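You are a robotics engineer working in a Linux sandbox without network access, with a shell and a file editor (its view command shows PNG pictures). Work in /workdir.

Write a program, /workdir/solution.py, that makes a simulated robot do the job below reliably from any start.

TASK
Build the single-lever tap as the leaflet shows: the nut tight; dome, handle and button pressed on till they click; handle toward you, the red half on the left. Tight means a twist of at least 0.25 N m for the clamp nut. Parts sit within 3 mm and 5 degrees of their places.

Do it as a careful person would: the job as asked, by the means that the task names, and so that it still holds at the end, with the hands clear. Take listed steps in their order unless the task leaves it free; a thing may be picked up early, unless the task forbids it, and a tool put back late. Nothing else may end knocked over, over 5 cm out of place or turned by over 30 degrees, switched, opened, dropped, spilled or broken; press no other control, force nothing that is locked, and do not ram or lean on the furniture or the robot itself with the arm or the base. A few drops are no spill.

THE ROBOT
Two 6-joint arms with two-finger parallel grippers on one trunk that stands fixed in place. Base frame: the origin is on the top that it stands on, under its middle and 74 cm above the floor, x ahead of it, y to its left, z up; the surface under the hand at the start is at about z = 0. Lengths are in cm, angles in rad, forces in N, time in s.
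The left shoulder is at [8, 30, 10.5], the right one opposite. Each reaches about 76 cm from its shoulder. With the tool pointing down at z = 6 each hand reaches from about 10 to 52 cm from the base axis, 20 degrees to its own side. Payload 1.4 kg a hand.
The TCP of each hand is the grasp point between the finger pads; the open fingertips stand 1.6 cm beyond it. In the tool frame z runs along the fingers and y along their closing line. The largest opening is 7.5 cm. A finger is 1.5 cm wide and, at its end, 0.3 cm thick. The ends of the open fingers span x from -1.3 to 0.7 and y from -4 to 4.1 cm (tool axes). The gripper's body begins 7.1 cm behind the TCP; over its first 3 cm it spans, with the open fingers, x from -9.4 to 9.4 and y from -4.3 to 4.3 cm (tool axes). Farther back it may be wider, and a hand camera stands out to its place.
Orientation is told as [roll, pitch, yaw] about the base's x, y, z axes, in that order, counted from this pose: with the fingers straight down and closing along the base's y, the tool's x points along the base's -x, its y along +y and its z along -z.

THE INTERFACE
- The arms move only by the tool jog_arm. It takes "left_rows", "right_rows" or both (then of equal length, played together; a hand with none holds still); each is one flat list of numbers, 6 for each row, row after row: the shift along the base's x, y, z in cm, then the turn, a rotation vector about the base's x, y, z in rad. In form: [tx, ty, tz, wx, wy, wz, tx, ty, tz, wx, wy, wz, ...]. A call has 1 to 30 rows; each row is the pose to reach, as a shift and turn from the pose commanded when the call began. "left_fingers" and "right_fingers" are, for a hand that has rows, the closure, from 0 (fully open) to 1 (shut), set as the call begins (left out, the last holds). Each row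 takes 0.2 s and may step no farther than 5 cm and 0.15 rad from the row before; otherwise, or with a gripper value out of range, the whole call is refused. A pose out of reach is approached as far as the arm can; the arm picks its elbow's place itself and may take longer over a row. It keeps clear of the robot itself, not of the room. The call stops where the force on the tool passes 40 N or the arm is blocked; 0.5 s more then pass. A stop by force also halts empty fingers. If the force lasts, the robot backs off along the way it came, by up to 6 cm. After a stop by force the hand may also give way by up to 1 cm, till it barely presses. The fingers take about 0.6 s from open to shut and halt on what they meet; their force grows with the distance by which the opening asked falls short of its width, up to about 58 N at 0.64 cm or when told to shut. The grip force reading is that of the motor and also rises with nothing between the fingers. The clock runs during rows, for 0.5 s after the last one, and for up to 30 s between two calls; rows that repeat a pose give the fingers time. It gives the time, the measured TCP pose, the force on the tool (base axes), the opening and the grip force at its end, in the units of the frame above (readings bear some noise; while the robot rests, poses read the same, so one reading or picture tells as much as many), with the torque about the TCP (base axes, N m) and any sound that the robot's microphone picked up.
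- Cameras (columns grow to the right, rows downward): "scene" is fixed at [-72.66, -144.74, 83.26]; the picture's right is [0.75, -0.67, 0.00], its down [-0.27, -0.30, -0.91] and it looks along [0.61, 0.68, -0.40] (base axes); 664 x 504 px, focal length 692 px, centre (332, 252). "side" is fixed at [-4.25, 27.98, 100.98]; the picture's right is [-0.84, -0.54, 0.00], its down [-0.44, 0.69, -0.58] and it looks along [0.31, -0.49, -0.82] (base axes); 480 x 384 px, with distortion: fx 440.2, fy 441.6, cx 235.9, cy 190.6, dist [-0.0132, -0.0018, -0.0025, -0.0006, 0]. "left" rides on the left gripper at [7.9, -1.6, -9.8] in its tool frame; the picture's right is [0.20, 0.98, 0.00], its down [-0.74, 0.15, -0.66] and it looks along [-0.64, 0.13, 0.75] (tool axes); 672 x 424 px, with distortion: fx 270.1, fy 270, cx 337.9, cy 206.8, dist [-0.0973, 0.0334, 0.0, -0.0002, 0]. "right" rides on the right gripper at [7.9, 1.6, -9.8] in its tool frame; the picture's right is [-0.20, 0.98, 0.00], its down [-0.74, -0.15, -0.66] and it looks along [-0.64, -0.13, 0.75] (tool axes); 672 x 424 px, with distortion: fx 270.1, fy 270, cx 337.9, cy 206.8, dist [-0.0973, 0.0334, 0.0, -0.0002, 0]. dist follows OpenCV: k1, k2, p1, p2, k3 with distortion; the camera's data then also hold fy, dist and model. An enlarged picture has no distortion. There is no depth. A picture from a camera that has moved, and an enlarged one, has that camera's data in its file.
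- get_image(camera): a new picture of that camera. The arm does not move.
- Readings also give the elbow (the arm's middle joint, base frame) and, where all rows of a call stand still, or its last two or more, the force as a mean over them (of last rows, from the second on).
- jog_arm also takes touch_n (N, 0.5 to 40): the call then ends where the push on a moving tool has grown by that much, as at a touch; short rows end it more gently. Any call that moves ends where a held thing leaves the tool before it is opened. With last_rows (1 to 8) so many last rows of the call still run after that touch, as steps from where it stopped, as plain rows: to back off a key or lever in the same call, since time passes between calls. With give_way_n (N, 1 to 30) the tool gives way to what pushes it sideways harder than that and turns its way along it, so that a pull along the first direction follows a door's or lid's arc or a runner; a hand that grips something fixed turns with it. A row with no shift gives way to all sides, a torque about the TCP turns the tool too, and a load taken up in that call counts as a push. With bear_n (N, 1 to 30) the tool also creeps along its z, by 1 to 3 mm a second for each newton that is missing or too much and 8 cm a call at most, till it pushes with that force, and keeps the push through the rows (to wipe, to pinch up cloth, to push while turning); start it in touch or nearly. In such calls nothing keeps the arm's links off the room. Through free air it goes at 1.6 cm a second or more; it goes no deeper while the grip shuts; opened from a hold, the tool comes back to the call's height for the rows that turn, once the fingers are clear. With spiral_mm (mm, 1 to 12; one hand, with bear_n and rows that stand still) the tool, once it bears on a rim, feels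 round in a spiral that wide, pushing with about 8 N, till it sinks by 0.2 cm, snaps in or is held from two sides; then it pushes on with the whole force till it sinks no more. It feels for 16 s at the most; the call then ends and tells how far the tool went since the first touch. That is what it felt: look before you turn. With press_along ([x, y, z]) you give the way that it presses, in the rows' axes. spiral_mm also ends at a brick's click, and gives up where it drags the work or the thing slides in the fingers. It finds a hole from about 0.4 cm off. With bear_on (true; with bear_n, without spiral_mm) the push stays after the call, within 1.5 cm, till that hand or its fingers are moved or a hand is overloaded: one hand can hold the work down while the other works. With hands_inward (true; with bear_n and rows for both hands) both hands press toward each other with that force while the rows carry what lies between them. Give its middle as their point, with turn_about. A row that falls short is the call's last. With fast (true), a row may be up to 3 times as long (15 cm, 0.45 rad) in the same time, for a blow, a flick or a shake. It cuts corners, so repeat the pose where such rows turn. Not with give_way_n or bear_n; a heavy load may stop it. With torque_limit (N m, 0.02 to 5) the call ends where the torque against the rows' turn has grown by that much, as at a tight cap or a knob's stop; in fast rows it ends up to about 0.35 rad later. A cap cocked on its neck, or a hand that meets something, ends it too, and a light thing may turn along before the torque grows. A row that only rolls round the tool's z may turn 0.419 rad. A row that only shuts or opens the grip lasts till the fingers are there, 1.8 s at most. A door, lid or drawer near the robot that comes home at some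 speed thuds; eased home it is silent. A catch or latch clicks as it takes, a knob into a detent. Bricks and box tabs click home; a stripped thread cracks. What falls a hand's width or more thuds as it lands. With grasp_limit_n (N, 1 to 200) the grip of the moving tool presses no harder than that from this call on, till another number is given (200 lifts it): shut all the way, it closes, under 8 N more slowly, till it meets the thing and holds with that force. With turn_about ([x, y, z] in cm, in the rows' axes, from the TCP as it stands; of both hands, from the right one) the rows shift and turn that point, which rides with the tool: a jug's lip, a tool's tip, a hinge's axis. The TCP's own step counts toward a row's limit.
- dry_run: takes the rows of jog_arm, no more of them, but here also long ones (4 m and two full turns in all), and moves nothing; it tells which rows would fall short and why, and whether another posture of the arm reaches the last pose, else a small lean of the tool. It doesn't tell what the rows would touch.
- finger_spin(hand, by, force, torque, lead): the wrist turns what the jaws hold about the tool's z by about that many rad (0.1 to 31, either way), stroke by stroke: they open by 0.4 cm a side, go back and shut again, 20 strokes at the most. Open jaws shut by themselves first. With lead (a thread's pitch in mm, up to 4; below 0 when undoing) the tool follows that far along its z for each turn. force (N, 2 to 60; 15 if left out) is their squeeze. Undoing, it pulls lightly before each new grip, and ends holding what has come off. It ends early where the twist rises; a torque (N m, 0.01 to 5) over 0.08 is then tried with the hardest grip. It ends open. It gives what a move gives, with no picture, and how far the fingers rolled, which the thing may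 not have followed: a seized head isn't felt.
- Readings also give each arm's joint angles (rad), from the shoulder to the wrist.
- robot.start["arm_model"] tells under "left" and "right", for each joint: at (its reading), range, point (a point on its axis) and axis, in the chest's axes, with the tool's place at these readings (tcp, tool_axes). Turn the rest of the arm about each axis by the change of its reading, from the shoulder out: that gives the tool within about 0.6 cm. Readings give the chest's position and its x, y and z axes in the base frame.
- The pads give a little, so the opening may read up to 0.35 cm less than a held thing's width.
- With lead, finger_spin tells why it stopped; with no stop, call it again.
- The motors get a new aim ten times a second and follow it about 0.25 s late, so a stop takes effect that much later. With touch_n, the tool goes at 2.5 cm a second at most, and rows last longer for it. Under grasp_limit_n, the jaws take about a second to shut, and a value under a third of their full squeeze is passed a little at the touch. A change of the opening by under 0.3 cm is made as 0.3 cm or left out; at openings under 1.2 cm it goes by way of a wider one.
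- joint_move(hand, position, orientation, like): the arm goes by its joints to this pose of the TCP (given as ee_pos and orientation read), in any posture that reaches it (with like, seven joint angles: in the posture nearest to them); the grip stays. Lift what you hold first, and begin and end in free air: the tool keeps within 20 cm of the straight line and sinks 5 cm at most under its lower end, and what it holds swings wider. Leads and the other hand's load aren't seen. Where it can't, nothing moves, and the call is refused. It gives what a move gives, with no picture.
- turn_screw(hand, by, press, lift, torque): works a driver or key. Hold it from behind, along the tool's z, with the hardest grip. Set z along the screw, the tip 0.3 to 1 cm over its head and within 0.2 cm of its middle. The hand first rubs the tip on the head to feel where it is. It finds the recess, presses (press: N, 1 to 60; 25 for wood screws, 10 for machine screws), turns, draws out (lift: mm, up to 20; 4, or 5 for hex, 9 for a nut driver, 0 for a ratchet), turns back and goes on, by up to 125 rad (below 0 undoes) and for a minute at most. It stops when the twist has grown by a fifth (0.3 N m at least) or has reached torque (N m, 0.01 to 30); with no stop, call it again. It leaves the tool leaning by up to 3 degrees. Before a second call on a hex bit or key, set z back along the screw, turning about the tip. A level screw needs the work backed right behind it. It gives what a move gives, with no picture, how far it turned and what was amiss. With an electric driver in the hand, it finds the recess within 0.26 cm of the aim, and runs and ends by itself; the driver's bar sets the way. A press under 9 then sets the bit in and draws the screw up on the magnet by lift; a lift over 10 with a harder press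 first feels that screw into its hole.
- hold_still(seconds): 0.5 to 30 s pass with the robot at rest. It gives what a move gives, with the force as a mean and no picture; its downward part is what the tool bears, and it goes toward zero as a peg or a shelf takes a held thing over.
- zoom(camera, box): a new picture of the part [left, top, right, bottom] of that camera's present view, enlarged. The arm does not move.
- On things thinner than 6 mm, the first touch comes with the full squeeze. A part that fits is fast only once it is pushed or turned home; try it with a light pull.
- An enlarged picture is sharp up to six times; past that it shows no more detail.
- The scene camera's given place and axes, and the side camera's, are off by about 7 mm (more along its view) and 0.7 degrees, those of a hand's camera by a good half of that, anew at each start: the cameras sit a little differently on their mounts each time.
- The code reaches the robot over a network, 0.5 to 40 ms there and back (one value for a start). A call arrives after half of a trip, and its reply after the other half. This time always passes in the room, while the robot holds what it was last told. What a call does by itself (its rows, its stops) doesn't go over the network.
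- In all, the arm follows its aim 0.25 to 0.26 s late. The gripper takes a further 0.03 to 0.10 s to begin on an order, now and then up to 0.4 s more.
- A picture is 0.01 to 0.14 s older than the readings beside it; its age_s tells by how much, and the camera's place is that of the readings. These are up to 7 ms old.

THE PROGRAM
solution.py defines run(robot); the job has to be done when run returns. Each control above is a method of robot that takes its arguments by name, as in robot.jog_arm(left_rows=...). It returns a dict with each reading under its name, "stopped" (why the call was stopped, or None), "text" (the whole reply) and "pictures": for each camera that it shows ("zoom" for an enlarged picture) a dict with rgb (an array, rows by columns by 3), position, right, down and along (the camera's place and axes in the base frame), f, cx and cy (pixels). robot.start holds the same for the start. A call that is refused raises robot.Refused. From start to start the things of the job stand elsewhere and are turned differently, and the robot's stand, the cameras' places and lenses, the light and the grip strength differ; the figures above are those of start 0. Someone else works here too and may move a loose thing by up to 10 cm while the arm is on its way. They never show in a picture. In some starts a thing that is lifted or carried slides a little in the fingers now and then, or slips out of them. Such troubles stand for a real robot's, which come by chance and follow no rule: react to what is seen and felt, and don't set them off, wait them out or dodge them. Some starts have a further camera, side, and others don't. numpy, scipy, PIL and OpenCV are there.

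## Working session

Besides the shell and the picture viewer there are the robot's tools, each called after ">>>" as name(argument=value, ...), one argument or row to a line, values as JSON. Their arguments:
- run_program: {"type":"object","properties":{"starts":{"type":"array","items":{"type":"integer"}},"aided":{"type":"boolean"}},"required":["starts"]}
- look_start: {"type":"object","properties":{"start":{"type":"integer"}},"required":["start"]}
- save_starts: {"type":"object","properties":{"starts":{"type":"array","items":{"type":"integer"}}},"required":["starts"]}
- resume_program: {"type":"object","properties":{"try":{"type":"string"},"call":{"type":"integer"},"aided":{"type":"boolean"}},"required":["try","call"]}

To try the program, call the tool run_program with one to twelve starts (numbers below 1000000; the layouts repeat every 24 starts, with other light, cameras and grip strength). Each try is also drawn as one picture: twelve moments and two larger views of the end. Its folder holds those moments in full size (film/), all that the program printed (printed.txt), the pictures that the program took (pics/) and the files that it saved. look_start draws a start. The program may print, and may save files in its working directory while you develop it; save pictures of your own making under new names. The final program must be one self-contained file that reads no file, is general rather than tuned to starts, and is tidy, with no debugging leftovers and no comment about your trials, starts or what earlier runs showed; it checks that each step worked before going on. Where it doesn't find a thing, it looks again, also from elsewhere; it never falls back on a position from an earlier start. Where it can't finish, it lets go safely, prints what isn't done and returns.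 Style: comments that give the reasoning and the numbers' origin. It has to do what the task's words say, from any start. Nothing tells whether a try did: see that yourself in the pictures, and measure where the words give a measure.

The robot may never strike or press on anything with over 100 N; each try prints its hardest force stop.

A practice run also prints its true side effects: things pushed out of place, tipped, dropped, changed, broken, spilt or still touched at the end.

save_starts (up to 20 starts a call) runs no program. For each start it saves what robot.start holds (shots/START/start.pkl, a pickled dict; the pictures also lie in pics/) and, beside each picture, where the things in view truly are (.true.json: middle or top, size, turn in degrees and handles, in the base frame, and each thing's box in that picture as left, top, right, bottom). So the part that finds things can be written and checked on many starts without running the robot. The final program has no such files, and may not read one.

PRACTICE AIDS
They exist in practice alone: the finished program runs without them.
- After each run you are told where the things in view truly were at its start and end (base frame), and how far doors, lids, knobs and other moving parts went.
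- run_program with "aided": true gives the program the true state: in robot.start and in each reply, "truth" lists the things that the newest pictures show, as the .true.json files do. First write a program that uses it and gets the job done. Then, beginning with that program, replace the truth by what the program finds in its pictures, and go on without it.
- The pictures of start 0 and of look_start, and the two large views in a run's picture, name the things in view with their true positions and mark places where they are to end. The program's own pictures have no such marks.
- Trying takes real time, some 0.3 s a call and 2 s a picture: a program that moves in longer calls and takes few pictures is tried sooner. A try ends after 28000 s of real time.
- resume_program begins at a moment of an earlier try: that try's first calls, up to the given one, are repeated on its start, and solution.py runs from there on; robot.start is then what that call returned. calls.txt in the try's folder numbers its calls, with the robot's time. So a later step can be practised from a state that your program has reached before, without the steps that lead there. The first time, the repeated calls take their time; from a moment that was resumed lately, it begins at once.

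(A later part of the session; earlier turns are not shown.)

```bash
cd /workdir && cat src/i_find.py; cat exp/p2.py; cat tools/build.py
```

```text
# -------------------------------------------------------------- finding things
# What things stand on; these two are never explained away.
TABLE, BOARD = PAPER + 1, PAPER + 2
# How each kind comes to rest, apart from its turn about the upright. The spout sits on its peg,
# stands on its hub and its nose, or lies on either side.
RESTS = {kind: [np.eye(4)] for kind in SOLIDS}
RESTS["glide ring"] = [pose(p=(0, 0, 1.6))]
RESTS["spout"] = [pose(p=(0, 0, 1.2)), pose(rot([0, 0.35, 0]), (0, 0, 0.94))] + [
    pose(rot([side * math.pi / 2, 0, 0]) @ rot([0, 0, -0.1 * side]), (0, 0, 2.75)) for side in (1, -1)]
USUAL = {kind: len(rests) for kind, rests in RESTS.items()}
# The further rests are tried only for a thing that has gone from its place.
RESTS["glide ring"].append(np.eye(4))
# The rests in which a part may be put down on the bare table.
SET_DOWN = {kind: [np.eye(4)] for kind in PARTS}
SET_DOWN["spout"] = RESTS["spout"][1:4]
ROUND = ("base ring", "glide ring", "nut", "dome")
# Things that look the same after half a turn.
TWOFOLD = ("tap", "ribbed board")


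def rest_of(kind, T):
    return int(np.argmin([norm((T - rest)[2] * (1, 1, 1, 0.2)) for rest in RESTS[kind]]))


def at_rest(kind, T):
    """The pose without the height and tilt that a fit's errors gave it."""
    if kind == "spout":
        return T
    rest = RESTS[kind][rest_of(kind, T)]
    return flat_pose(T[0, 3], T[1, 3], 0, yaw_of(T @ inv(rest))) @ rest


def ramp(x, none, full):
    return np.clip((x - none) / (full - none), 0, 1)


def colour_maps(view):
    """For each material how much each pixel looks like it, 0 to 1.

    The measures are log(red/green) and log(blue/green); the limits lie between the clusters that
    the materials form in them. The teal table serves as the reference for cast and brightness.
    """
    red, green, blue = np.log(view.smooth + 8).transpose(2, 0, 1)
    u, v = red - green, blue - green
    teal = (u < -0.2) & (np.abs(v - 0.04) < 0.15)
    cast, level = (np.median(v[teal]) - 0.04, np.median(green[teal])) if teal.sum() > 500 else (0, 4.7)
    u, v, light = u + cast, v - cast, green - level
    yellow = -v - 1.7 * u
    maps = {TABLE: ramp(u, -0.07, -0.15) * ramp(np.abs(v - 0.04), 0.2, 0.12),
            BLUE: ramp(v, 0.18, 0.3), RED: ramp(u + np.minimum(v, 0), 0.15, 0.3),
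            BRASS: ramp(yellow, 0.06, 0.18) * ramp(v, -0.12, -0.22),
            WOOD: ramp(v, -0.07, -0.15) * ramp(u, 0, 0.05) * ramp(yellow, 0.25, 0.12)}
    coloured = np.maximum.reduce([maps[m] for m in (BLUE, RED, BRASS, WOOD)])
    maps[CHROME] = (1 - maps[TABLE]) * (1 - 0.8 * coloured)
    maps[WHITE] = (1 - maps[TABLE]) * (1 - coloured) * ramp(light, 0.1, 0.45)
    maps[YELLOW], maps[BOARD] = np.maximum(maps[BRASS], maps[WOOD]), maps[WOOD]
    return maps


def silhouette(view, bodies, grow):
    """The pixels that (shape, pose in the camera's axes) bodies cover, and `grow` more round them."""
    mask = np.zeros(view.rgb.shape[:2], np.uint8)
    for shape, A in bodies:
        corners = apply(A, shape.vertices)[shape.quads]
        for quad in np.round(view.pixels(corners[corners[..., 2].min(1) > 0.5])).astype(np.int32):
            cv2.fillConvexPoly(mask, quad, 1)
    return cv2.dilate(mask, np.ones((2 * grow + 1,) * 2)) > 0


def spread_out(points, count):
    """`count` of the points, each taken as far as may be from those before it."""
    chosen, far = [], np.full(len(points), np.inf)
    for _ in range(count):
        chosen.append(points[far.argmax()])
        far = np.minimum(far, np.linalg.norm(points - chosen[-1], axis=1))
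    return np.array(chosen)


_templates = {}


def template(kind, rest):
    """Groups (material, points): the thing's own materials, then a band of the ground round it.

    A point of the surface lies within the outline from every side, so one template serves all
    views. Of chrome only the top counts, for its sides mirror the table. A point of the band has
    two heights: the thing may hide its foot or its top, but never both.
    """
    if (kind, rest) not in _templates:
        shape, T = shape_of(kind, 24), RESTS[kind][rest]
        P, face = shape.surface_points(math.sqrt(shape.areas.sum() / 3000))
        P, material, up = apply(T, P), shape.material[face], shape.normals[face] @ T[2, :3]
        shown = (up > np.where(np.isin(material, (CHROME, WOOD)), 0.5, -0.5)) & ~np.isin(material, (BLACK, YELLOW))
        tree = cKDTree(P[:, :2])
        # Of a board, only what is clear of the things that stand on it.
        covered = np.array([P[column, 2].max() for column in tree.query_ball_point(P[:, :2], 0.35)]) > P[:, 2] + 0.3
        shown &= ~(covered & (material == WOOD))
        # A lever, a tube or a peg is a group of its own, so that it can't be missing unnoticed.
        key = 2 * material + (face >= shape.main_faces)
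        keys = np.unique(key[shown])
        groups = [(k // 2, spread_out(P[shown & (key == k)], 40 // len(keys))[:, None]) for k in keys]
        band = 0.6 + 0.06 * shape.radius
        x, y = (np.arange(P[:, k].min() - 2 * band, P[:, k].max() + 2 * band, band / 3) for k in (0, 1))
        around = np.stack(np.meshgrid(x, y), -1).reshape(-1, 2)
        around = spread_out(around[np.abs(tree.query(around)[0] - band) < band / 4], 32)
        heights = [P[column, 2] for column in tree.query_ball_point(around, 2 * band)]
        pairs = np.array([[(*p, z.min()), (*p, z.max())] for p, z in zip(around, heights)])
        groups.append((BOARD if (kind, rest) == ("glide ring", 0) else TABLE, pairs))
        _templates[kind, rest] = groups
    return _templates[kind, rest]


def borne_out(groups, evidence_at):
    """For each group of a template how well the evidence bears it out, 0 to 1; what is hidden gives 0.5."""
    means = np.array([sum(functools.reduce(np.maximum, [evidence_at(material, p) for p in pair]) for pair in points)
                      / len(points) for material, points in groups])
    return np.maximum(0.5 + 0.5 * means, 0)


class Sight:
    """What one picture says about the table's top: evidence for each material, from -1 to 1.

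    Pixels that the robot hides, or that a known thing explains, say 0.
    """
    RANGE = 85.0

    def __init__(self, view):
        self.view, maps = view, colour_maps(view)
        free = ~silhouette(view, view.blockers, 3)
        self.evidence = {m: ((2 * p - 1) * free).astype(np.float32) for m, p in maps.items()}
        # Teal things in the room are small beside the table.
        teal = cv2.morphologyEx(((maps[TABLE] > 0.5) & free).astype(np.uint8), cv2.MORPH_OPEN, np.ones((5, 5)))
        _, labels, stats, _ = cv2.connectedComponentsWithStats(teal)
        areas = np.r_[0, stats[1:, cv2.CC_STAT_AREA]]
        v, u = np.nonzero((areas > max(0.1 * areas.max(), 500))[labels][::3, ::3])
        self.table_pixels = 3 * np.stack([u, v], 1).astype(np.int32)
        # Beyond the table's outline the walls look like chrome and the floor like wood.
        over = np.zeros(free.shape, np.uint8)
        if len(u):
            cv2.fillConvexPoly(over, cv2.convexHull(self.table_pixels), 1)
        for m in (CHROME, WHITE, WOOD, RED):
            self.evidence[m] = np.where(over, self.evidence[m], np.minimum(self.evidence[m], 0))

    def table_points(self):
        P = self.view.on_level(self.table_pixels, 0)
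        return P[np.linalg.norm(P - self.view.eye, axis=1) < self.RANGE, :2]

    def explain(self, shape, T):
        """Takes a found thing out of the evidence for its own materials."""
        body, own = (shape, inv(self.view.T) @ T), set(shape.material)
        mask, pale = silhouette(self.view, [body], 2), {CHROME, WHITE}
        for m, evidence in self.evidence.items():
            if m in (TABLE, BOARD):
                evidence[mask] = np.maximum(evidence[mask], 0.3)
            elif m in own or PAPER in own or m in pale and own & pale:
                evidence[mask] = np.minimum(evidence[mask], 0)
        self.view.blockers.append(body)

    def explained(self):
        return [(shape, self.view.T @ A) for shape, A in self.view.blockers[2:]]

    def agreement(self, kind, T):
        rest = rest_of(kind, T)
        T = T @ inv(RESTS[kind][rest])

        def evidence_at(material, point):
            uv = self.view.project(apply(T, point))
            return self.evidence[material][round(uv[1]), round(uv[0])] if self.view.inside(uv, 0) else 0.0
        shares = borne_out(template(kind, rest), evidence_at)
        return math.sqrt(shares.mean() * shares.min())

    def candidates(self, kind, rest, count, near=None, reach=None):
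        """The likeliest poses of a kind on the table, or within `reach` of the place `near`."""
        view, shape, points = self.view, shape_of(kind, 24), self.table_points()
        if len(points) < 50:
            return []
        step = 0.3 if shape.radius < 2 else 0.5 if shape.radius < 8 else 0.7
        hull = cv2.convexHull(points.astype(np.float32))[:, 0]
        lo, hi = hull.min(0) - 4, hull.max(0) + 4
        if near is not None:
            lo, hi = np.maximum(lo, near[:2] - reach), np.minimum(hi, near[:2] + reach)
        if (hi - lo).min() < 2 * step:
            return []
        nx, ny = ((hi - lo) / step).astype(int)
        pad = int(2.2 * shape.radius / step) + 8
        allowed = cv2.fillConvexPoly(np.zeros((ny, nx), np.uint8), np.round((hull - lo) / step).astype(np.int32), 1)
        allowed = cv2.dilate(allowed, np.ones((int(8 / step),) * 2))
        K = np.array([[view.f, 0, view.centre[0]], [0, view.f, view.centre[1]], [0, 0, 1]])
        A, levels = inv(view.T), {}

        def from_above(material, cell):
            """For each place on the grid the evidence at a point that lies `cell` steps off it."""
            i, j, h = cell
            if (material, h) not in levels:
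                H = K @ np.c_[A[:3, :2] * step, apply(A, np.append(lo - pad * step, h * step))]
                levels[material, h] = cv2.warpPerspective(self.evidence[material], H, (nx + 2 * pad, ny + 2 * pad),
                                                          flags=cv2.INTER_LINEAR | cv2.WARP_INVERSE_MAP)
            return levels[material, h][pad + j:pad + j + ny, pad + i:pad + i + nx]

        turns = 1 if kind in ROUND else 12 if shape.radius < 5 else 48
        yaws = np.arange(turns // (1 + (kind in TWOFOLD))) * 2 * math.pi / turns
        groups = template(kind, rest)
        votes = allowed * np.array([
            borne_out([(m, np.round(points @ rot([0, 0, yaw]).T / step).astype(int).tolist()) for m, points in groups],
                      from_above).prod(0) for yaw in yaws]) ** (1 / len(groups))
        found, apart = [], int(max(2.5, 0.25 * shape.radius) / step)
        for _ in range(count):
            k, j, i = np.unravel_index(votes.argmax(), votes.shape)
            if votes[k, j, i] < 0.55:
                break
            found.append(flat_pose(*(lo + step * np.array([i, j])), 0, yaws[k]) @ RESTS[kind][rest])
            votes[:, max(j - apart, 0):j + apart + 1, max(i - apart, 0):i + apart + 1] = 0
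        return found


# Where the leaflet's title and twelve drawings darken the paper, in squares of 1.5 cm.
PRINT = np.array([[".+#".index(c) for c in row] for row in """
    .+###############+..........
    .++++++++++++++++...........
    ....+.......++.....++....++.
    ....##....++....++.....++...
    ...+##+...##...++#+...+##...
    .######.+###+..+###+..+##+..
    ..+###++++#+++++##+++.+#++..
    .......++++++++++++++...+...
    .......+.....+.....+#.....+.
    ..........+.................
    ...++.....+.....##.....##...
    ...##.....++....+#.....##...
    ...++....+++....+#.....#+...
    .......+.....+..+....++++...
    .......+.....+...#....+##+..
    ...+............+#....####..
    ..........+.....+#+...+##+..
    ...++..........#####........
    ..++#+...+++....+##+........
    """.split()], np.float32)


def match_print(view, planes):
    """Lays a picture onto leaning planes, and slides the leaflet's print over each; gives the best Fit.

    The print may slide 30 cm sideways, and 4.5 cm up or down to make up for the camera's error of pitch.
    """
    (rows, columns), up, sideways = PRINT.shape, 3, 20
    i, j = np.mgrid[-up:rows + up, -sideways:columns + sideways]
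    grid = apply(SHEET, np.stack([0 * i, 1.5 * j - 20.25, 28.95 - 1.5 * i], -1))
    uv = np.concatenate([view.project(apply(T, grid)) for T in planes]).astype(np.float32)
    # Brass, wood and grey all are darkest in blue.
    ink = -np.log(cv2.GaussianBlur(view.smooth[..., 2], (0, 0), 2) + 8)
    free = (~silhouette(view, view.blockers, 5)).astype(np.float32)
    ink, free = (cv2.remap(layer, uv, None, cv2.INTER_NEAREST) for layer in (ink - ink.mean(), free))
    # A normalised correlation over the squares that show.
    n, p, pp, k, kp, kk = (cv2.matchTemplate(free * ink ** a, PRINT ** b, cv2.TM_CCORR)
                           for a, b in ((0, 0), (0, 1), (0, 2), (1, 0), (1, 1), (2, 0)))
    match = (n * kp - k * p) / np.sqrt(np.maximum((n * pp - p * p) * (n * kk - k * k), 1))
    match *= np.sqrt(np.clip(n / (0.4 * PRINT.size), 0, 1)) * (np.arange(len(n)) % len(i) <= 2 * up)[:, None]
    row, column = np.unravel_index(match.argmax(), match.shape)
    slid = SHEET[:3, :3] @ (0, 1.5 * (column - sideways), 1.5 * (up - row % len(i)))
    return Fit(planes[row // len(i)] @ pose(p=slid), float(match.max()))
TAPS={0:(36.8,-25.6,180),9:(36.5,19.45,136)}
def begin(robot):
    cell=Cell(robot); _S['cell']=cell
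    for a in cell.arms: a.fit_mount(robot.start['pictures'][a.name])
    cell.things=[Thing(KINDS[t['name']],true_pose_of(t),.5) for t in saved_truth(START)]
    x,y,a=TAPS[START%24]; cell.calibration.set_tap(flat_pose(x,y,0,math.radians(a)))
    L=[t.T for t in cell.things if t.kind=='leaflet'][0]; c=apply(L,(-19.3,0,0)); a=round(yaw_of(L)/(math.pi/4))*math.pi/4
    cell.walls=[cuboid((-50,-200,-10),(0,200,200),flat_pose(c[0],c[1],0,a))]
    return cell
def study(cell,arm):
    h=math.atan2(*(cell.tap[:2,3]-arm.kin.base)[::-1])
    for dy,lean in ((0,.25),(-1.0,.15),(1.0,.15)):
        T=tool_pose(cell.tap[:3,3]+[-2.5*math.cos(h+dy),-2.5*math.sin(h+dy),14.5],h+dy,lean)
        if arm.kin.inverse(T)[1]<.03: say('skip'); continue
        travel(arm,T); cell.measure_tap(arm,arm.look()); say('tap',cell.calibration.x[-3:])
def pick(cell,thing,seat):
    for k in range(4):
        plan=choose_plan(cell,thing,seat); arm=plan.arm; park(cell.other(arm))
        say('plan',thing.kind,arm.name,round(plan.cost,2),'lean',round(math.asin(-plan.grasp[2,0]),2),arm.kin.inverse(thing.T@plan.grasp))
        travel(arm,shifted(thing.T@plan.grasp,HOVER*UP),fingers=1-wide_opening(thing.kind)/7.55)
        sh=shape_of(thing.kind); view=arm.look(apply(thing.T,sh.middle),sh.radius+1.5)
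        fit=cell.measure(arm,view,sh,[thing.T],spread((thing.doubt,thing.doubt,.03 if thing.kind!='spout' else .3),.003 if thing.kind!='spout' else .05,.1))
        if not fit: raise Setback('not seen')
        d=gap(fit.T,thing.T); thing.T=fit.T
        if norm(d[:3])<1.2: break
    T=thing.T@plan.grasp
    arm.settle(shifted(T,2.0*UP),.15); arm.settle(T,.08,4)
    say('at grasp',g6(gap(arm.true_pose(),T)))
    arm.set_opening(0); say('opening',arm.opening,arm.reading('grasp_force'),g6(gap(arm.true_pose(),T)))
    arm.held,arm.in_hand=thing,inv(arm.true_pose())@thing.T
    arm.line(shifted(T,HOVER*UP),5)
    cell.measure_held(arm,arm.look(apply(arm.true_pose()@arm.in_hand,sh.middle),min(sh.radius,5)+1)); show_truth(thing.kind)
    say('opening',arm.opening)
    return plan
def goal(cell,plan,z,turn=0): return cell.tap@flat_pose(0,0,z-plan.target[2,3],turn)@plan.target
def at(cell,arm,plan,z,turn=0): return goal(cell,plan,z,turn)@inv(arm.in_hand)
def see(cell,arm,z):
    view=arm.look(cell.tap[:3,3]+z*UP,4.5)
    cell.measure_held(arm,view,.5); cell.measure_tap(arm,view)
def align(cell,arm,plan,z,tol=.07):
    for k in range(4):
        see(cell,arm,z-.5)
        d=gap(arm.true_pose()@arm.in_hand,goal(cell,plan,z)); say('align',z,g6(d))
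        if norm(d[:2])<tol and abs(d[2])<.2 and norm(d[3:5])<.012 and abs(d[5])<.02: return
        T=at(cell,arm,plan,z); q=arm.angles(T)
        arm.run([*arm.line_commands(T,4)[:-1],*(q+arm.tremor(q,np.linspace(1,0,10)))]); arm.aim=arm.read_pose()
def state(cell,arm,plan,tag):
    P=inv(cell.tap)@arm.true_pose()@arm.in_hand
    say(tag,'z %.2f'%P[2,3],g6(gap(P,shifted(plan.target,(P[2,3]-plan.target[2,3])*UP))),'W',arm.wrench(),'F',arm.reading('ft_force'),arm.reading('wrist_torque'),'op',arm.opening)
    return P[2,3]
def play(cell,arm,plan,zs,Fs,turns=0,tr=.8,**o):
    zs,Fs,turns=np.broadcast_arrays(zs,Fs,turns)
    qs=np.array([arm.angles(at(cell,arm,plan,z,t),F) for z,F,t in zip(zs,Fs,turns)]); qs=np.r_[qs,qs[-1:],qs[-1:]]; n=len(qs)
    return arm.run(qs+arm.tremor(qs[0],tr*np.minimum(np.arange(n)[::-1]/4,1)),**o)
def engage(cell,arm,plan,entry):
    for attempt in range(4):
        align(cell,arm,plan,entry+.4)
        z=state(cell,arm,plan,'before')
        play(cell,arm,plan,np.r_[np.linspace(z,entry-.1,5),[entry-.1]*6],np.r_[[0]*5,1,2,3,4,4,4]); z=state(cell,arm,plan,'engaged?')
        if z<entry-.35: return z
        see(cell,arm,z); z=state(cell,arm,plan,'stuck'); show_truth(arm.held.kind)
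        arm.line(at(cell,arm,plan,entry+.4),3)
    raise Setback('no entry')
def put(cell,thing,seat,plan):
    arm=plan.arm; part=PARTS[thing.kind]; top=stack_top(cell)
    travel(arm,at(cell,arm,plan,top+1.5))
    if top>part.entry+.1:
        align(cell,arm,plan,top+.5,.12)
    z=engage(cell,arm,plan,part.entry)
    low=max(seat,2.9)
    play(cell,arm,plan,np.linspace(z,z-.3,4),0); see(cell,arm,z); z=state(cell,arm,plan,'on')
    play(cell,arm,plan,np.linspace(z,low,int((z-low)/.5)+3),0); z=state(cell,arm,plan,'down')
    if low==seat: play(cell,arm,plan,[low]*4,[2,4,4,4]); z=state(cell,arm,plan,'push4')
    return z
def release(cell,arm,thing,plan,z):
    arm.run([arm.angles(at(cell,arm,plan,z))]*2)
    see(cell,arm,z+1); z=state(cell,arm,plan,'end'); show_truth(thing.kind)
    T=arm.true_pose()
    arm.set_opening(min(PARTS[thing.kind].width+1.4,7.5)); arm.held=None; thing.fitted=True
    cell.stack.append((thing,plan.target))
    arm.line(shifted(T,max(stack_top(cell)+3-T[2,3],3)*UP),5)
    show_truth(thing.kind)
def portraits(cell,arm):
    h=math.atan2(*(cell.tap[:2,3]-arm.kin.base)[::-1]); top=stack_top(cell); k=0
    for dy,lean,back,up in ((0,.35,2.5,3),(-1.1,.3,3.5,3),(1.1,.3,3.5,3),(0,.75,7,-1)):
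        T=tool_pose(cell.tap[:3,3]+[-back*math.cos(h+dy),-back*math.sin(h+dy),top+up],h+dy,lean)
        try:
            if arm.kin.inverse(T)[1]<.03: raise Setback('reach')
            travel(arm,T,fingers=0)
        except Setback as e: say('skip',e); continue
        cell.measure_tap(arm,arm.look(cell.tap[:3,3]+(top/2+1.5)*UP,top/2+.5)); say('portrait',_S['k'])
def run(robot):
    st=resumed(robot)
    if st: cell=_S['cell']=st['cell']; cell.readings=robot.start
    else:
        cell=begin(robot)
        arm=min(cell.arms,key=lambda a:norm(a.kin.base-cell.tap[:2,3]))
        for a in cell.arms: a.line(shifted(a.true_pose(),1.5*UP))
        study(cell,arm); portraits(cell,arm)
    for i in range(len(cell.stack),6):
        kind,seat=STEPS[i]
        checkpoint('step%d'%i,dict(cell=cell))
        thing=[t for t in cell.loose() if t.kind==kind][0]
        plan=pick(cell,thing,seat); arm=plan.arm
        if kind=='nut':
            travel(arm,at(cell,arm,plan,stack_top(cell)+1.5)); align(cell,arm,plan,stack_top(cell)+.5,.12)
            checkpoint('nut',dict(cell=cell,plan=plan)); return
        z=put(cell,thing,seat,plan)
        release(cell,arm,thing,plan,z)
        if i>=2: portraits(cell,arm)
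import sys,glob
parts=sorted(glob.glob('/workdir/src/*.py'))
if len(sys.argv)>1:
    parts=[p for p in parts if not p.endswith('z_run.py')]+sys.argv[1:]
open('/workdir/solution.py','w').write('\n\n'.join(open(p).read().rstrip('\n')+'\n' for p in parts))
```

```bash
cd /workdir && cat exp/p3.py; cat tools/plans.py tools/rp.py tools/ov.py; cat /tmp/t9.py; ls runs | tail -30
```

```text
def run(robot):
    st=resumed(robot); cell=_S['cell']=st['cell']; cell.readings=robot.start; plan=st['plan']; arm=plan.arm; _S['n']=319
    thing=arm.held; arm.held=None; thing.fitted=True; cell.stack.append((thing,flat_pose(0,0,9.2))); arm.aim=arm.read_pose()
    cell.stack[2]=(cell.stack[2][0],pose(rot([0,.031,.028]),(-.07,0,3.37)))
    arm.settle(shifted(arm.true_pose(),1*UP),.2)
    portraits(cell,arm)
    for i in range(6,9):
        kind,seat=STEPS[i]
        checkpoint('step%d'%i,dict(cell=cell))
        thing=[t for t in cell.loose() if t.kind==kind][0]
        plan=pick(cell,thing,seat); arm=plan.arm; part=PARTS[kind]; top=stack_top(cell)
        travel(arm,at(cell,arm,plan,top+1.5))
        if top>part.entry+.1: align(cell,arm,plan,top+.5,.15)
        align(cell,arm,plan,part.entry+.4); checkpoint('over%d'%i,dict(cell=cell,plan=plan))
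        z=state(cell,arm,plan,'before')
        play(cell,arm,plan,np.r_[np.linspace(z,part.entry-.1,5),[part.entry-.1]*6],np.r_[[0]*5,1,2,3,4,4,4]); z=state(cell,arm,plan,'engaged?')
        see(cell,arm,z); show_truth(kind)
        for k in range(5):
            play(cell,arm,plan,np.linspace(z,z-.8,5),0); z0=z; z=state(cell,arm,plan,'down')
            if z>z0-.4: break
        see(cell,arm,z); z=state(cell,arm,plan,'seen'); show_truth(kind)
        for F in (5,8,12,16,20,25,30):
            n=len(cell.sounds); play(cell,arm,plan,[z]*3,F,tr=.5); state(cell,arm,plan,'push %d'%F)
            if len(cell.sounds)>n: break
        see(cell,arm,z); show_truth(kind)
        play(cell,arm,plan,[seat]*4,np.linspace(F,0,4),tr=0); z=state(cell,arm,plan,'eased')
        release(cell,arm,thing,plan,z)
        portraits(cell,arm)
import sys,re; sys.path.insert(0,'/workdir/tools')
from rp import *
TAPS=json.load(open('/workdir/tools/taps.json'))
def make(s):
    if os.path.exists(f'/workdir/runs/018_start{s}'):
        cell=load_ck('018',s,'survey')['cell']; cell.chance=np.random.default_rng(0)
        for t in cell.things:
            if t.T is None: t.T=[true_pose_of(u) for u in saved_truth(s) if KINDS[u['name']]==t.kind][0]
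        if not cell.walls: cell.calibration.x[-1]=TAPS[str(s)][2]
    else:
        cell=Cell(FakeRobot(load_start(s))); cell.things=[]
        for t in saved_truth(s):
            th=Thing(KINDS[t['name']]); th.T=true_pose_of(t); th.quality=1; cell.things.append(th)
        cell.calibration.x[-3:]=TAPS[str(s)]; cell.tap_found=True
    L=[t for t in cell.things if t.kind=='leaflet'][0]
    rear = apply(inv(cell.tap) @ L.T, [(-19.3, -21, 0), (-19.3, 21, 0)])[:, 0].min()
    cell.walls = [cuboid((rear - 100, -200, -10), (rear + 3, 200, 200), cell.tap)]
    return cell
if __name__=='__main__':
  for s in map(int,sys.argv[1:]):
    cell=make(s); out=[]; t0=time.time(); steps=[Step(*row) for row in STEPS]
    for step in steps:
        L=[t for t in cell.loose() if t.kind==step.kind]
        th=step.thing=min(L,key=lambda t:norm(t.T[:2,3]-cell.tap[:2,3])); txt=step.kind[:4]+':'
        for k in range(4):
            p=plan_fitting(cell,th,step)
            if p.cost==math.inf: txt+='NONE'; break
            txt+='%s%.1f(%.2f%s)'%(p.arm.name[0],p.cost,tilt_of(-p.grasp) if p.final else tilt_of(-th.T@p.grasp),'n' if p.opening-p.width<1 else '')
            if p.final: break
            th.T=p.target; txt+='>[%d,%d]'%tuple(p.target[:2,3])
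        cell.stack[th]=step.home(); out.append(txt)
        if step.kind=='cartridge' or step.kind=='button': out.append('sw[%s]'%' '.join('%.1f'%plan_on_tap(cell,steps[2],steps[2].home(a),True).cost for a in (-.5,.1,.5)))
    out.append('h%.1f'%plan_on_tap(cell,steps[7],steps[7].home(.2),True).cost)
    print(s,'%.0fs'%(time.time()-t0),' '.join(out),flush=True)
import sys,io; sys.path.insert(0,'/workdir/tools')
from sv import *
class _U(pickle.Unpickler):
    def persistent_load(self,p): return globals()[p[1]] if p[0]=='cls' else None
def load_ck(run,s,tag):
    st,n,clock=_U(open(f'/workdir/runs/{run}_start{s}/ck_{tag}.pkl','rb')).load(); return st
def whole_views(run,s,cell):
    for f in sorted(glob.glob(f'/workdir/runs/{run}_start{s}/pics/*.png')):
        name=f.split('_')[-1][:-4]
        if name not in('left','right') or f.split('/')[-1].startswith('000'): continue
        arm=cell.arms[name=='right']; v=View(load_pic(f))
        v.blockers=[(Shape(*hand_pieces(0,0.12)),inv(arm.mount))]
        yield f.split('/')[-1],arm,v
import sys,glob; sys.path.insert(0,'/workdir/tools')
from mont import mont
run=sys.argv[1]; fs=[]
for a in sys.argv[4:]:
    s,o=a.split(':'); fs+=glob.glob(f'/workdir/runs/{run}_start{s}/o{int(o):03d}_*.jpg')
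mont(fs,'/tmp/m.png',int(sys.argv[2]),float(sys.argv[3]))
import sys; sys.path.insert(0,'/workdir/tools')
from rp import *
def why(cell,kind,idx=0,spare=1.8):
    th=[t for t in cell.loose() if t.kind==kind][idx]; g=grasps_of(kind); print('==',kind,th.T[:3,3],th.T[2,:3],'tap',cell.tap[:2,3])
    for arm in cell.arms:
        T=th.T@g.G; q,m=arm.kin.inverse(raised(T,(0,1.5,5))); ok=(m.min(0)>.06)&(T[:,2,2]<-.4)
        print(arm.name,'r',round(norm(th.T[:2,3]-arm.kin.base)),'ik ok',ok.sum(),'best margin',m.min(0).max().round(2))
        if not ok.any(): continue
        names=[(k,Space(solids_at(k,A))) for k,A in cell.standing()]+[('wall',Space(cell.walls))]*len(cell.walls)+[('mast',Space([capsule(a,b,r+1.5) for a,b,r in MAST]))]
        rows=[]
        for i in np.flatnonzero(ok):
            Tq,pts=arm.kin.chain(q[:,i]); hb=carried(Tq,hand_balls(min(g.width[i]+spare,7.5))); lb=link_balls(pts)
            c={k:round(float(sp.clearance(hb).min()),2) for k,sp in names}|{k+'/L':round(float(sp.clearance(lb).min()),2) for k,sp in names}
            c['table']=round(float((hb[...,2]-hb[...,3]).min()+.25),2); c['own']=round(float(own_clearance(arm.kin,pts,hb).min()),2)
            w=sorted(c.items(),key=lambda kv:kv[1])[:2]; rows.append((w[0][1],int(i),int(g.style[i]),g.G[i][:3,3].round(1).tolist(),round(tilt_of(-T[i]),2),w,round(float(m[:,i].min()),2)))
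        for r in sorted(rows,reverse=True)[:3]: print('   ',r)
if __name__=='__main__':
    for s in (0,4,5,8,12,14,15):
        print(s,end=' '); why(load_ck('018',s,'survey')['cell'],'spout',spare=1.0)
016_start18
016_start19
016_start20
016_start21
016_start22
016_start23
017_start12
017_start13
017_start14
017_start15
017_start16
017_start17
017_start18
017_start19
017_start20
017_start21
017_start22
017_start23
018_start0
018_start12
018_start14
018_start15
018_start17
018_start18
018_start19
018_start20
018_start21
018_start4
018_start5
018_start8
```

```bash
cd /workdir && cat runs/014*/out.txt | cut -c1-220 | head -150
```

```text
[322 535s]    fit tap score 0.89 n 1182 surprise 1 [ 0.06 -0.06 -0.   -0.07 -0.09 -0.13] o1
[322 535s] portrait 1
[324 538s]    fit tap score 0.86 n 1128 surprise 2 [ 0.07  0.04 -0.06  0.02  0.02  0.16] o2
[324 538s] portrait 2
[326 544s]    fit tap score 0.88 n 1146 surprise 2 [ 0.1   0.06  0.02  0.01 -0.1  -0.02] o3
[326 544s] portrait 3
[328 547s]    fit tap score 0.81 n 1014 surprise 2 [ 0.06  0.03  0.07  0.04 -0.07  0.18] o4
[328 547s] portrait 4
[328 547s] CHECKPOINT step6 call 328
[328 547s] plan dome left 1.06 lean 0.48 (array([ 0.79,  0.36,  1.82,  0.48,  1.52, -0.1 ]), np.float64(1.0526422303114742))
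[330 552s]    fit dome score 0.86 n 302 surprise 9 [-0.67 -0.17  0.2  -0.35 -0.07  0.02] o5
[332 558s] at grasp [-0.02 -0.05  0.03 -0.18 -0.09  0.14]
[333 559s] opening 5.33 58.6 [-0.   -0.02  0.01 -0.15 -0.05  0.14]
[335 561s]    fit dome score 0.90 n 263 surprise 1 [-0.05 -0.03  0.13 -0.29  0.21  0.42] o6
[335 561s]    TRUE dome cover [35.2, -0.5, 6.1] yaw 173.0 tilt 1 [4.2, 7.9]
[335 561s] opening 5.33
[337 564s]    fit dome score 0.92 n 144 surprise 0 [ 0.    0.   -0.   -0.01 -0.01 -0.03] o7
[337 564s]    fit tap score 0.81 n 455 surprise 2 [ 0.06  0.13 -0.01  0.15  0.01  0.01] o8
[337 564s] align 14.5 [-0.25 -0.17  0.92 -0.28  0.23 -0.31]
[339 567s]    fit dome score 0.87 n 263 surprise 0 [-0.   -0.   -0.    0.    0.06  0.1 ] o9
[339 567s]    fit tap score 0.85 n 339 surprise 0 [ 0.01 -0.03 -0.01 -0.01  0.    0.  ] o10
[339 567s] align 14.5 [-0.1   0.02 -0.22  0.02  0.43  0.42]
[341 570s]    fit dome score 0.87 n 251 surprise 0 [-0.    0.   -0.   -0.   -0.01  0.11] o11
[341 570s]    fit tap score 0.83 n 366 surprise 1 [ 0.01 -0.02  0.01  0.02  0.01  0.  ] o12
[341 570s] align 14.5 [-0.01  0.02 -0.02 -0.02  0.    0.04]
[342 570s]    fit dome score 0.96 n 93 surprise 0 [-0.01 -0.    0.01 -0.07  0.05 -0.04] o13
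[342 570s]    fit tap score 0.85 n 796 surprise 0 [-0.   -0.01  0.   -0.03 -0.01  0.05] o14
[342 570s] align 12.3 [-0.02  0.02  2.19 -0.04  0.06 -0.05]
[344 574s]    fit dome score 0.89 n 242 surprise 0 [ 0.01 -0.   -0.01  0.   -0.06  0.01] o15
[344 574s]    fit tap score 0.86 n 586 surprise 0 [-0.02 -0.02  0.01  0.02  0.01  0.01] o16
[344 574s] align 12.3 [ 0.08  0.12 -0.01  0.27 -0.05  0.13]
[346 576s]    fit dome score 0.88 n 244 surprise 0 [ 0.   -0.    0.   -0.07 -0.12  0.06] o17
[346 576s]    fit tap score 0.86 n 587 surprise 1 [-0.   -0.03  0.02 -0.03  0.01  0.  ] o18
[346 576s] align 12.3 [-0.01 -0.09  0.04 -0.35 -0.31 -0.22]
[348 579s]    fit dome score 0.91 n 259 surprise 0 [-0.    0.   -0.    0.06  0.13 -0.02] o19
[348 579s]    fit tap score 0.87 n 563 surprise 1 [-0.02  0.05 -0.01  0.04  0.02  0.01] o20
[348 579s] align 12.3 [ 0.06 -0.01 -0.12  0.31  0.23  0.17]
[348 579s] CHECKPOINT over6 call 348
[348 579s] before z 12.18 [-0.05 -0.03  0.   -0.06 -0.38  0.17] W [-0. -0. -0.  0. -0.  0.] F [-0.7, -0.2, -0.9] [-0.02, 0.02, 0.03] op 5.33
[349 583s] engaged? z 11.24 [ 0.16  0.07  0.    0.56 -0.71 -0.14] W [-0.08 -1.2  -0.51  0.34  0.31  0.12] F [1.7, -0.1, 0.9] [0.01, -0.06, 0.0] op 5.33
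[350 583s]    fit dome score 0.91 n 263 surprise 0 [ 0.    0.    0.   -0.01 -0.    0.  ] o21
[350 583s]    fit tap score 0.89 n 588 surprise 2 [-0.05  0.02 -0.04  0.02  0.1   0.  ] o22
[350 583s]    TRUE dome cover [36.4, 19.5, 13.1] yaw -150.0 tilt 1 [11.2, 14.9]
[351 585s] down z 10.52 [ 0.06  0.02  0.    0.17  0.09 -0.16] W [ 0.12 -1.25 -0.44  0.23 -0.02  0.11] F [0.3, -0.3, -0.1] [-0.02, 0.02, 0.02] op 5.33
[352 587s] down z 9.81 [ 0.03  0.06  0.    0.17 -0.   -0.36] W [-0.67 -0.51 -1.14  0.06 -0.28  0.1 ] F [0.6, 0.1, -0.1] [0.01, 0.03, -0.01] op 5.33
[353 589s] down z 9.05 [0.08 0.03 0.   0.11 0.13 0.14] W [ 1.75 -1.27  0.61  0.29  0.45  0.04] F [-0.3, -0.4, -0.3] [-0.01, -0.01, 0.0] op 5.33
[354 591s] down z 8.80 [-0.03  0.01  0.   -0.09  0.75 -0.03] W [ 1.85 -1.55 -2.66  0.26  0.15  0.08] F [0.1, 0.2, 2.8] [0.04, 0.04, -0.02] op 5.33
[355 591s]    fit dome score 0.81 n 258 surprise 0 [-0.01  0.01 -0.    0.09 -0.01 -0.02] o23
[355 591s]    fit tap score 0.83 n 659 surprise 2 [ 0.05 -0.04 -0.02 -0.16  0.13  0.  ] o24
[355 591s] seen z 8.82 [ 0.04  0.05  0.   -0.35  0.68 -0.06] W [ 1.85 -1.55 -2.66  0.26  0.15  0.08] F [0.1, 0.2, 2.8] [0.04, 0.04, -0.02] op 5.33
[355 591s]    TRUE dome cover [36.4, 19.5, 10.6] yaw -150.0 tilt 1 [8.8, 12.4]
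[356 593s] push 5 z 8.74 [ 0.13  0.13  0.    0.3  -0.15 -0.27] W [ 1.78 -1.   -3.99  0.25  0.48  0.08] F [-0.1, -0.1, 4.7] [0.03, -0.01, 0.0] op 5.33
[357 594s] push 8 z 8.69 [ 0.18  0.13  0.    0.46 -0.34 -0.38] W [ 0.3  -1.16 -7.54  0.25  0.1   0.13] F [0.0, -0.3, 6.8] [0.07, -0.04, 0.01] op 5.33
[358 596s] push 12 z 8.61 [ 0.26  0.17  0.    0.43 -0.44 -0.44] W [  2.    -1.66 -10.23   0.4    0.63   0.14] F [0.2, -0.6, 9.9] [0.0, -0.07, -0.03] op 5.33
[359 597s] push 16 z 8.51 [ 0.4   0.26  0.    0.6  -0.83 -0.45] W [  1.96  -1.33 -14.19   0.33   0.61   0.12] F [0.1, -0.4, 13.0] [0.05, -0.13, -0.04] op 5.33
[360 599s] push 20 z 8.38 [ 0.45  0.29  0.    0.9  -1.05 -0.38] W [  0.56  -1.42 -18.17   0.35   0.32   0.14] F [-0.3, -0.8, 17.5] [0.01, -0.11, 0.09] op 5.33
[361 600s]   TEXT jog_arm heard: snap
[361 600s] push 25 z 7.86 [ 0.61  0.4   0.    1.2  -1.9  -0.36] W [ -0.19  -0.38 -20.5    0.25   0.46   0.09] F [1.0, -0.6, 19.0] [0.03, -0.24, 0.03] op 5.33
[362 600s]    fit dome score 0.58 n 272 surprise 1 [-0.11  0.01  0.03  0.1   0.29  0.11] o25
[362 600s]    fit tap score 0.25 n 525 surprise 5 [-0.04  0.07 -0.12 -0.08 -0.01  0.02] o26
[362 600s]    TRUE dome cover [36.4, 19.4, 10.4] yaw -151.0 tilt 0 [8.6, 12.2]
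[363 603s] eased z 8.71 [ 0.16  0.12  0.    0.15 -0.23 -0.17] W [-0.33  0.29 -2.56 -0.16 -0.41  0.  ] F [1.0, -0.5, 1.9] [0.3, 0.2, 0.03] op 5.33
[365 604s]    fit dome score 0.62 n 257 surprise 1 [-0.05 -0.01  0.02 -0.13  0.19  0.44] o27
[365 604s]    fit tap score 0.79 n 547 surprise 2 [ 0.05 -0.02  0.   -0.2   0.11  0.1 ] o28
[365 604s] end z 8.73 [ 0.21  0.23  0.    0.17 -0.34  0.18] W [ 1.04 -0.08 -0.2   0.01  0.15  0.01] F [0.6, -1.4, -2.5] [0.35, 0.07, 0.04] op 5.33
[365 604s]    TRUE dome cover [36.4, 19.4, 10.4] yaw -151.0 tilt 0 [8.7, 12.2]
[367 608s]    TRUE dome cover [36.4, 19.4, 10.4] yaw -151.0 tilt 0 [8.7, 12.2]
[369 609s]    fit tap score 0.79 n 1025 surprise 2 [ 0.05  0.05  0.03 -0.01  0.11  0.08] o29
[369 609s] portrait 29
[371 613s]    fit tap score 0.83 n 996 surprise 2 [ 0.04 -0.07 -0.05  0.    0.09 -0.07] o30
[371 613s] portrait 30
[373 618s]    fit tap score 0.85 n 990 surprise 3 [ 0.06 -0.06  0.05 -0.22  0.07 -0.03] o31
[373 618s] portrait 31
[375 622s]    fit tap score 0.80 n 918 surprise 2 [ 0.02  0.08  0.06  0.09 -0.12  0.23] o32
[375 622s] portrait 32
[375 622s] CHECKPOINT step7 call 375
[375 622s] plan handle left 2.9 lean 0.12 (array([ 0.9 ,  0.08,  2.15,  0.93,  1.46, -1.84]), np.float64(0.21999440344402732))
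[378 631s]    fit handle score 0.85 n 340 surprise 4 [-0.72 -0.27  0.1   0.01  0.04 -0.4 ] o33
[382 642s] at grasp [ 0.02 -0.03  0.05 -0.28 -0.14 -0.05]
[383 644s] opening 4.4 58.6 [-0.02 -0.02  0.06 -0.17 -0.09 -0.06]
[385 645s]    fit handle score 0.72 n 324 surprise 3 [-0.08 -0.03  0.16 -0.45  3.01 -2.8 ] o34
[385 645s]    TRUE tap handle [27.7, 8.5, 6.2] yaw 69.0 tilt 1 [4.4, 8.0]
[385 645s] opening 4.4
[388 655s]    fit handle score 0.65 n 396 surprise 6 [-0.18 -0.02  0.23  0.53  1.68  1.16] o35
[388 655s]    fit tap score 0.88 n 498 surprise 2 [ 0.02  0.06  0.01  0.02  0.18 -0.05] o36
[388 655s] align 14.4 [-0.28 -0.13  1.22  0.76  1.79  1.32]
[390 658s]    fit handle score 0.68 n 391 surprise 0 [-0.02  0.    0.02  0.31  0.33  0.48] o37
[390 658s]    fit tap score 0.85 n 373 surprise 1 [-0.02 -0.01  0.02  0.03  0.12 -0.02] o38
[390 658s] align 14.4 [ 0.08 -0.08 -0.2   0.7   0.57  0.65]
[392 662s]    fit handle score 0.68 n 386 surprise 0 [-0.01  0.    0.    0.16  0.11  0.11] o39
[392 662s]    fit tap score 0.89 n 387 surprise 1 [ 0.   -0.03  0.01 -0.04  0.06 -0.05] o40
[392 662s] align 14.4 [0.02 0.07 0.03 0.02 0.14 0.17]
[394 664s]    fit handle score 0.66 n 388 surprise 0 [ 0.    0.   -0.    0.06 -0.    0.04] o41
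[394 664s]    fit tap score 0.87 n 372 surprise 1 [ 0.01  0.    0.01 -0.02  0.06 -0.04] o42
[394 664s] align 14.4 [-0.03  0.02 -0.04  0.16  0.13  0.19]
[394 664s] CHECKPOINT over7 call 394
[394 664s] before z 14.36 [ 0.03  0.01  0.   -0.02 -0.21  0.19] W [-0. -0. -0.  0. -0.  0.] F [0.0, 0.7, -0.7] [0.02, -0.01, 0.04] op 4.4
[395 668s] engaged? z 13.22 [ 0.12  0.01  0.    0.43 -1.2  -0.23] W [ 1.01 -0.2   0.36  0.06  0.24  0.03] F [-0.6, -0.2, -1.3] [-0.04, 0.0, -0.03] op 4.4
[396 668s]    fit handle score 0.68 n 383 surprise 0 [-0.    0.   -0.    0.04  0.    0.  ] o43
[396 668s]    fit tap score 0.86 n 377 surprise 1 [-0.04  0.04 -0.02  0.04  0.1   0.01] o44
[396 668s]    TRUE tap handle [34.2, 21.6, 14.9] yaw -133.0 tilt 2 [13.0, 16.8]
[397 670s] down z 12.97 [ 0.02  0.08  0.   -0.39  0.53 -0.21] W [ 1.7   0.34 -2.18 -0.08  0.36 -0.  ] F [1.8, -0.1, 2.1] [-0.01, 0.02, 0.01] op 4.4
[398 670s]    fit handle score 0.66 n 387 surprise 0 [-0.    0.    0.    0.01 -0.02 -0.03] o45
[398 670s]    fit tap score 0.86 n 373 surprise 2 [-0.04 -0.06 -0.02 -0.04  0.08  0.  ] o46
[398 670s] seen z 12.99 [ 0.03  0.03  0.   -0.5   0.56 -0.23] W [ 1.7   0.34 -2.18 -0.08  0.36 -0.  ] F [1.8, -0.1, 2.1] [-0.01, 0.02, 0.01] op 4.4
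[398 670s]    TRUE tap handle [34.2, 21.6, 14.5] yaw -133.0 tilt 0 [12.8, 16.3]
[399 672s] push 5 z 12.96 [ 0.06  0.01  0.   -0.3   0.1  -0.15] W [ 6.01 -1.64 -0.91  0.43  1.49 -0.01] F [-0.4, 0.2, 0.9] [-0.01, -0.04, -0.03] op 4.4
[400 674s] push 8 z 12.89 [ 0.05 -0.04  0.   -0.08 -0.15  0.08] W [ 1.79 -0.73 -6.26  0.17  0.45 -0.02] F [-3.9, 1.1, 4.6] [-0.02, -0.13, 0.04] op 4.4
[401 676s] push 12 z 12.86 [ 0.04 -0.02  0.   -0.13 -0.25 -0.03] W [  1.35  -0.11 -10.47   0.04   0.33  -0.01] F [0.1, 0.6, 9.7] [-0.01, -0.05, 0.01] op 4.4
[402 677s] push 16 z 12.82 [ 0.04  0.03  0.   -0.02 -0.34 -0.15] W [  0.97   0.17 -14.53  -0.01   0.23   0.01] F [-0.4, 0.1, 12.4] [-0.02, -0.09, -0.01] op 4.4
[403 679s]   TEXT jog_arm heard: snap
[403 679s] push 20 z 12.69 [ 0.08 -0.04  0.    0.03 -0.59 -0.01] W [  0.16   0.03 -18.25   0.     0.06  -0.  ] F [0.1, 0.0, 16.2] [-0.07, -0.12, -0.05] op 4.4
[404 679s]    fit handle score 0.68 n 379 surprise 0 [ 0.01 -0.   -0.   -0.03 -0.21  0.01] o47
[404 679s]    fit tap score 0.78 n 373 surprise 4 [-0.08  0.07 -0.09  0.05  0.26  0.02] o48
[404 679s]    TRUE tap handle [34.2, 21.6, 14.4] yaw -133.0 tilt 0 [12.7, 16.2]
[405 681s] eased z 12.96 [-0.02  0.05  0.   -0.27  0.31 -0.18] W [ 1.03  0.36 -1.   -0.07  0.24  0.01] F [1.2, 0.7, -0.2] [0.06, 0.02, 0.03] op 4.4
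[407 682s]    fit handle score 0.65 n 380 surprise 0 [ 0.   -0.    0.01 -0.07 -0.31  0.05] o49
[407 682s]    fit tap score 0.85 n 251 surprise 3 [ 0.06 -0.07  0.04 -0.05 -0.12 -0.04] o50
[407 682s] end z 12.93 [ 0.05  0.03  0.   -0.27  0.35 -0.09] W [ 4.31 -1.    2.72  0.29  1.07  0.  ] F [-0.7, -0.4, -3.2] [0.01, -0.04, 0.02] op 4.4
[407 682s]    TRUE tap handle [34.2, 21.6, 14.4] yaw -133.0 tilt 0 [12.7, 16.1]
[409 685s]    TRUE tap handle [34.2, 21.6, 14.4] yaw -133.0 tilt 0 [12.7, 16.1]
[411 687s]    fit tap score 0.73 n 1045 surprise 4 [ 0.06 -0.12  0.05 -0.12  0.07 -0.15] o51
[411 687s] portrait 51
[413 691s]    fit tap score 0.76 n 996 surprise 2 [ 0.09  0.07  0.    0.18  0.01 -0.  ] o52
[413 691s] portrait 52
[415 697s]    fit tap score 0.86 n 1003 surprise 10 [ 0.03 -0.    0.13 -0.21  0.22  0.22] o53
[415 697s] portrait 53
[417 703s]    fit tap score 0.80 n 981 surprise 6 [-0.04 -0.16  0.11 -0.05 -0.05 -0.07] o54
[417 703s] portrait 54
[417 703s] CHECKPOINT step8 call 417
[417 703s] plan button left 2.21 lean 0.48 (array([0.64, 0.39, 1.8 , 0.56, 1.86, 0.6 ]), np.float64(0.9777603540115267))
[419 708s]    fit button score 0.98 n 462 surprise 2 [-0.46  0.07  0.07 -0.06 -0.09  0.6 ] o55
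[424 722s] at grasp [-0.02  0.01 -0.04 -0.04 -0.11 -0.05]
[425 723s] opening 1.85 59.3 [ 0.    0.02  0.01 -0.04 -0.11 -0.05]
[427 725s]    fit button score 0.96 n 238 surprise 0 [-0.04 -0.01  0.11 -0.04 -0.02  0.03] o56
[427 725s]    TRUE red and blue button [41.0, 7.2, 5.1] yaw -89.0 tilt 1 [4.6, 5.6]
[427 725s] opening 1.85
[429 728s]    fit button score 0.97 n 208 surprise 0 [ 0.02 -0.01 -0.01 -0.04 -0.01 -0.07] o57
[429 728s]    fit tap score 0.52 n 380 surprise 8 [0.01 0.1  0.14 0.03 0.26 0.05] o58
[429 728s] align 16.387480005479876 [-0.15 -0.14  0.99 -0.17 -0.43  0.03]
[431 731s]    fit button score 0.98 n 203 surprise 0 [ 0.   -0.   -0.    0.08  0.03  0.04] o59
[431 731s]    fit tap score 0.55 n 339 surprise 2 [-0.05 -0.06  0.04 -0.12  0.02  0.02] o60
[431 731s] align 16.387480005479876 [ 0.12 -0.    0.02  0.12  0.07 -0.04]
[432 731s]    fit button score 0.97 n 206 surprise 0 [ 0.   -0.   -0.   -0.01 -0.04 -0.01] o61
[432 731s]    fit tap score 0.55 n 422 surprise 1 [-0.04 -0.01  0.01 -0.09  0.13  0.02] o62
[432 731s] align 15.55 [ 0.13 -0.02  0.85  0.2  -0.09 -0.06]
[434 735s]    fit button score 0.97 n 205 surprise 0 [ 0.   -0.   -0.   -0.03  0.01  0.01] o63
[434 735s]    fit tap score 0.50 n 355 surprise 2 [-0.04 -0.07  0.03 -0.11  0.09  0.01] o64
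[434 735s] align 15.55 [-0.02  0.06 -0.02 -0.07  0.17  0.04]
[434 735s] CHECKPOINT over8 call 434
```

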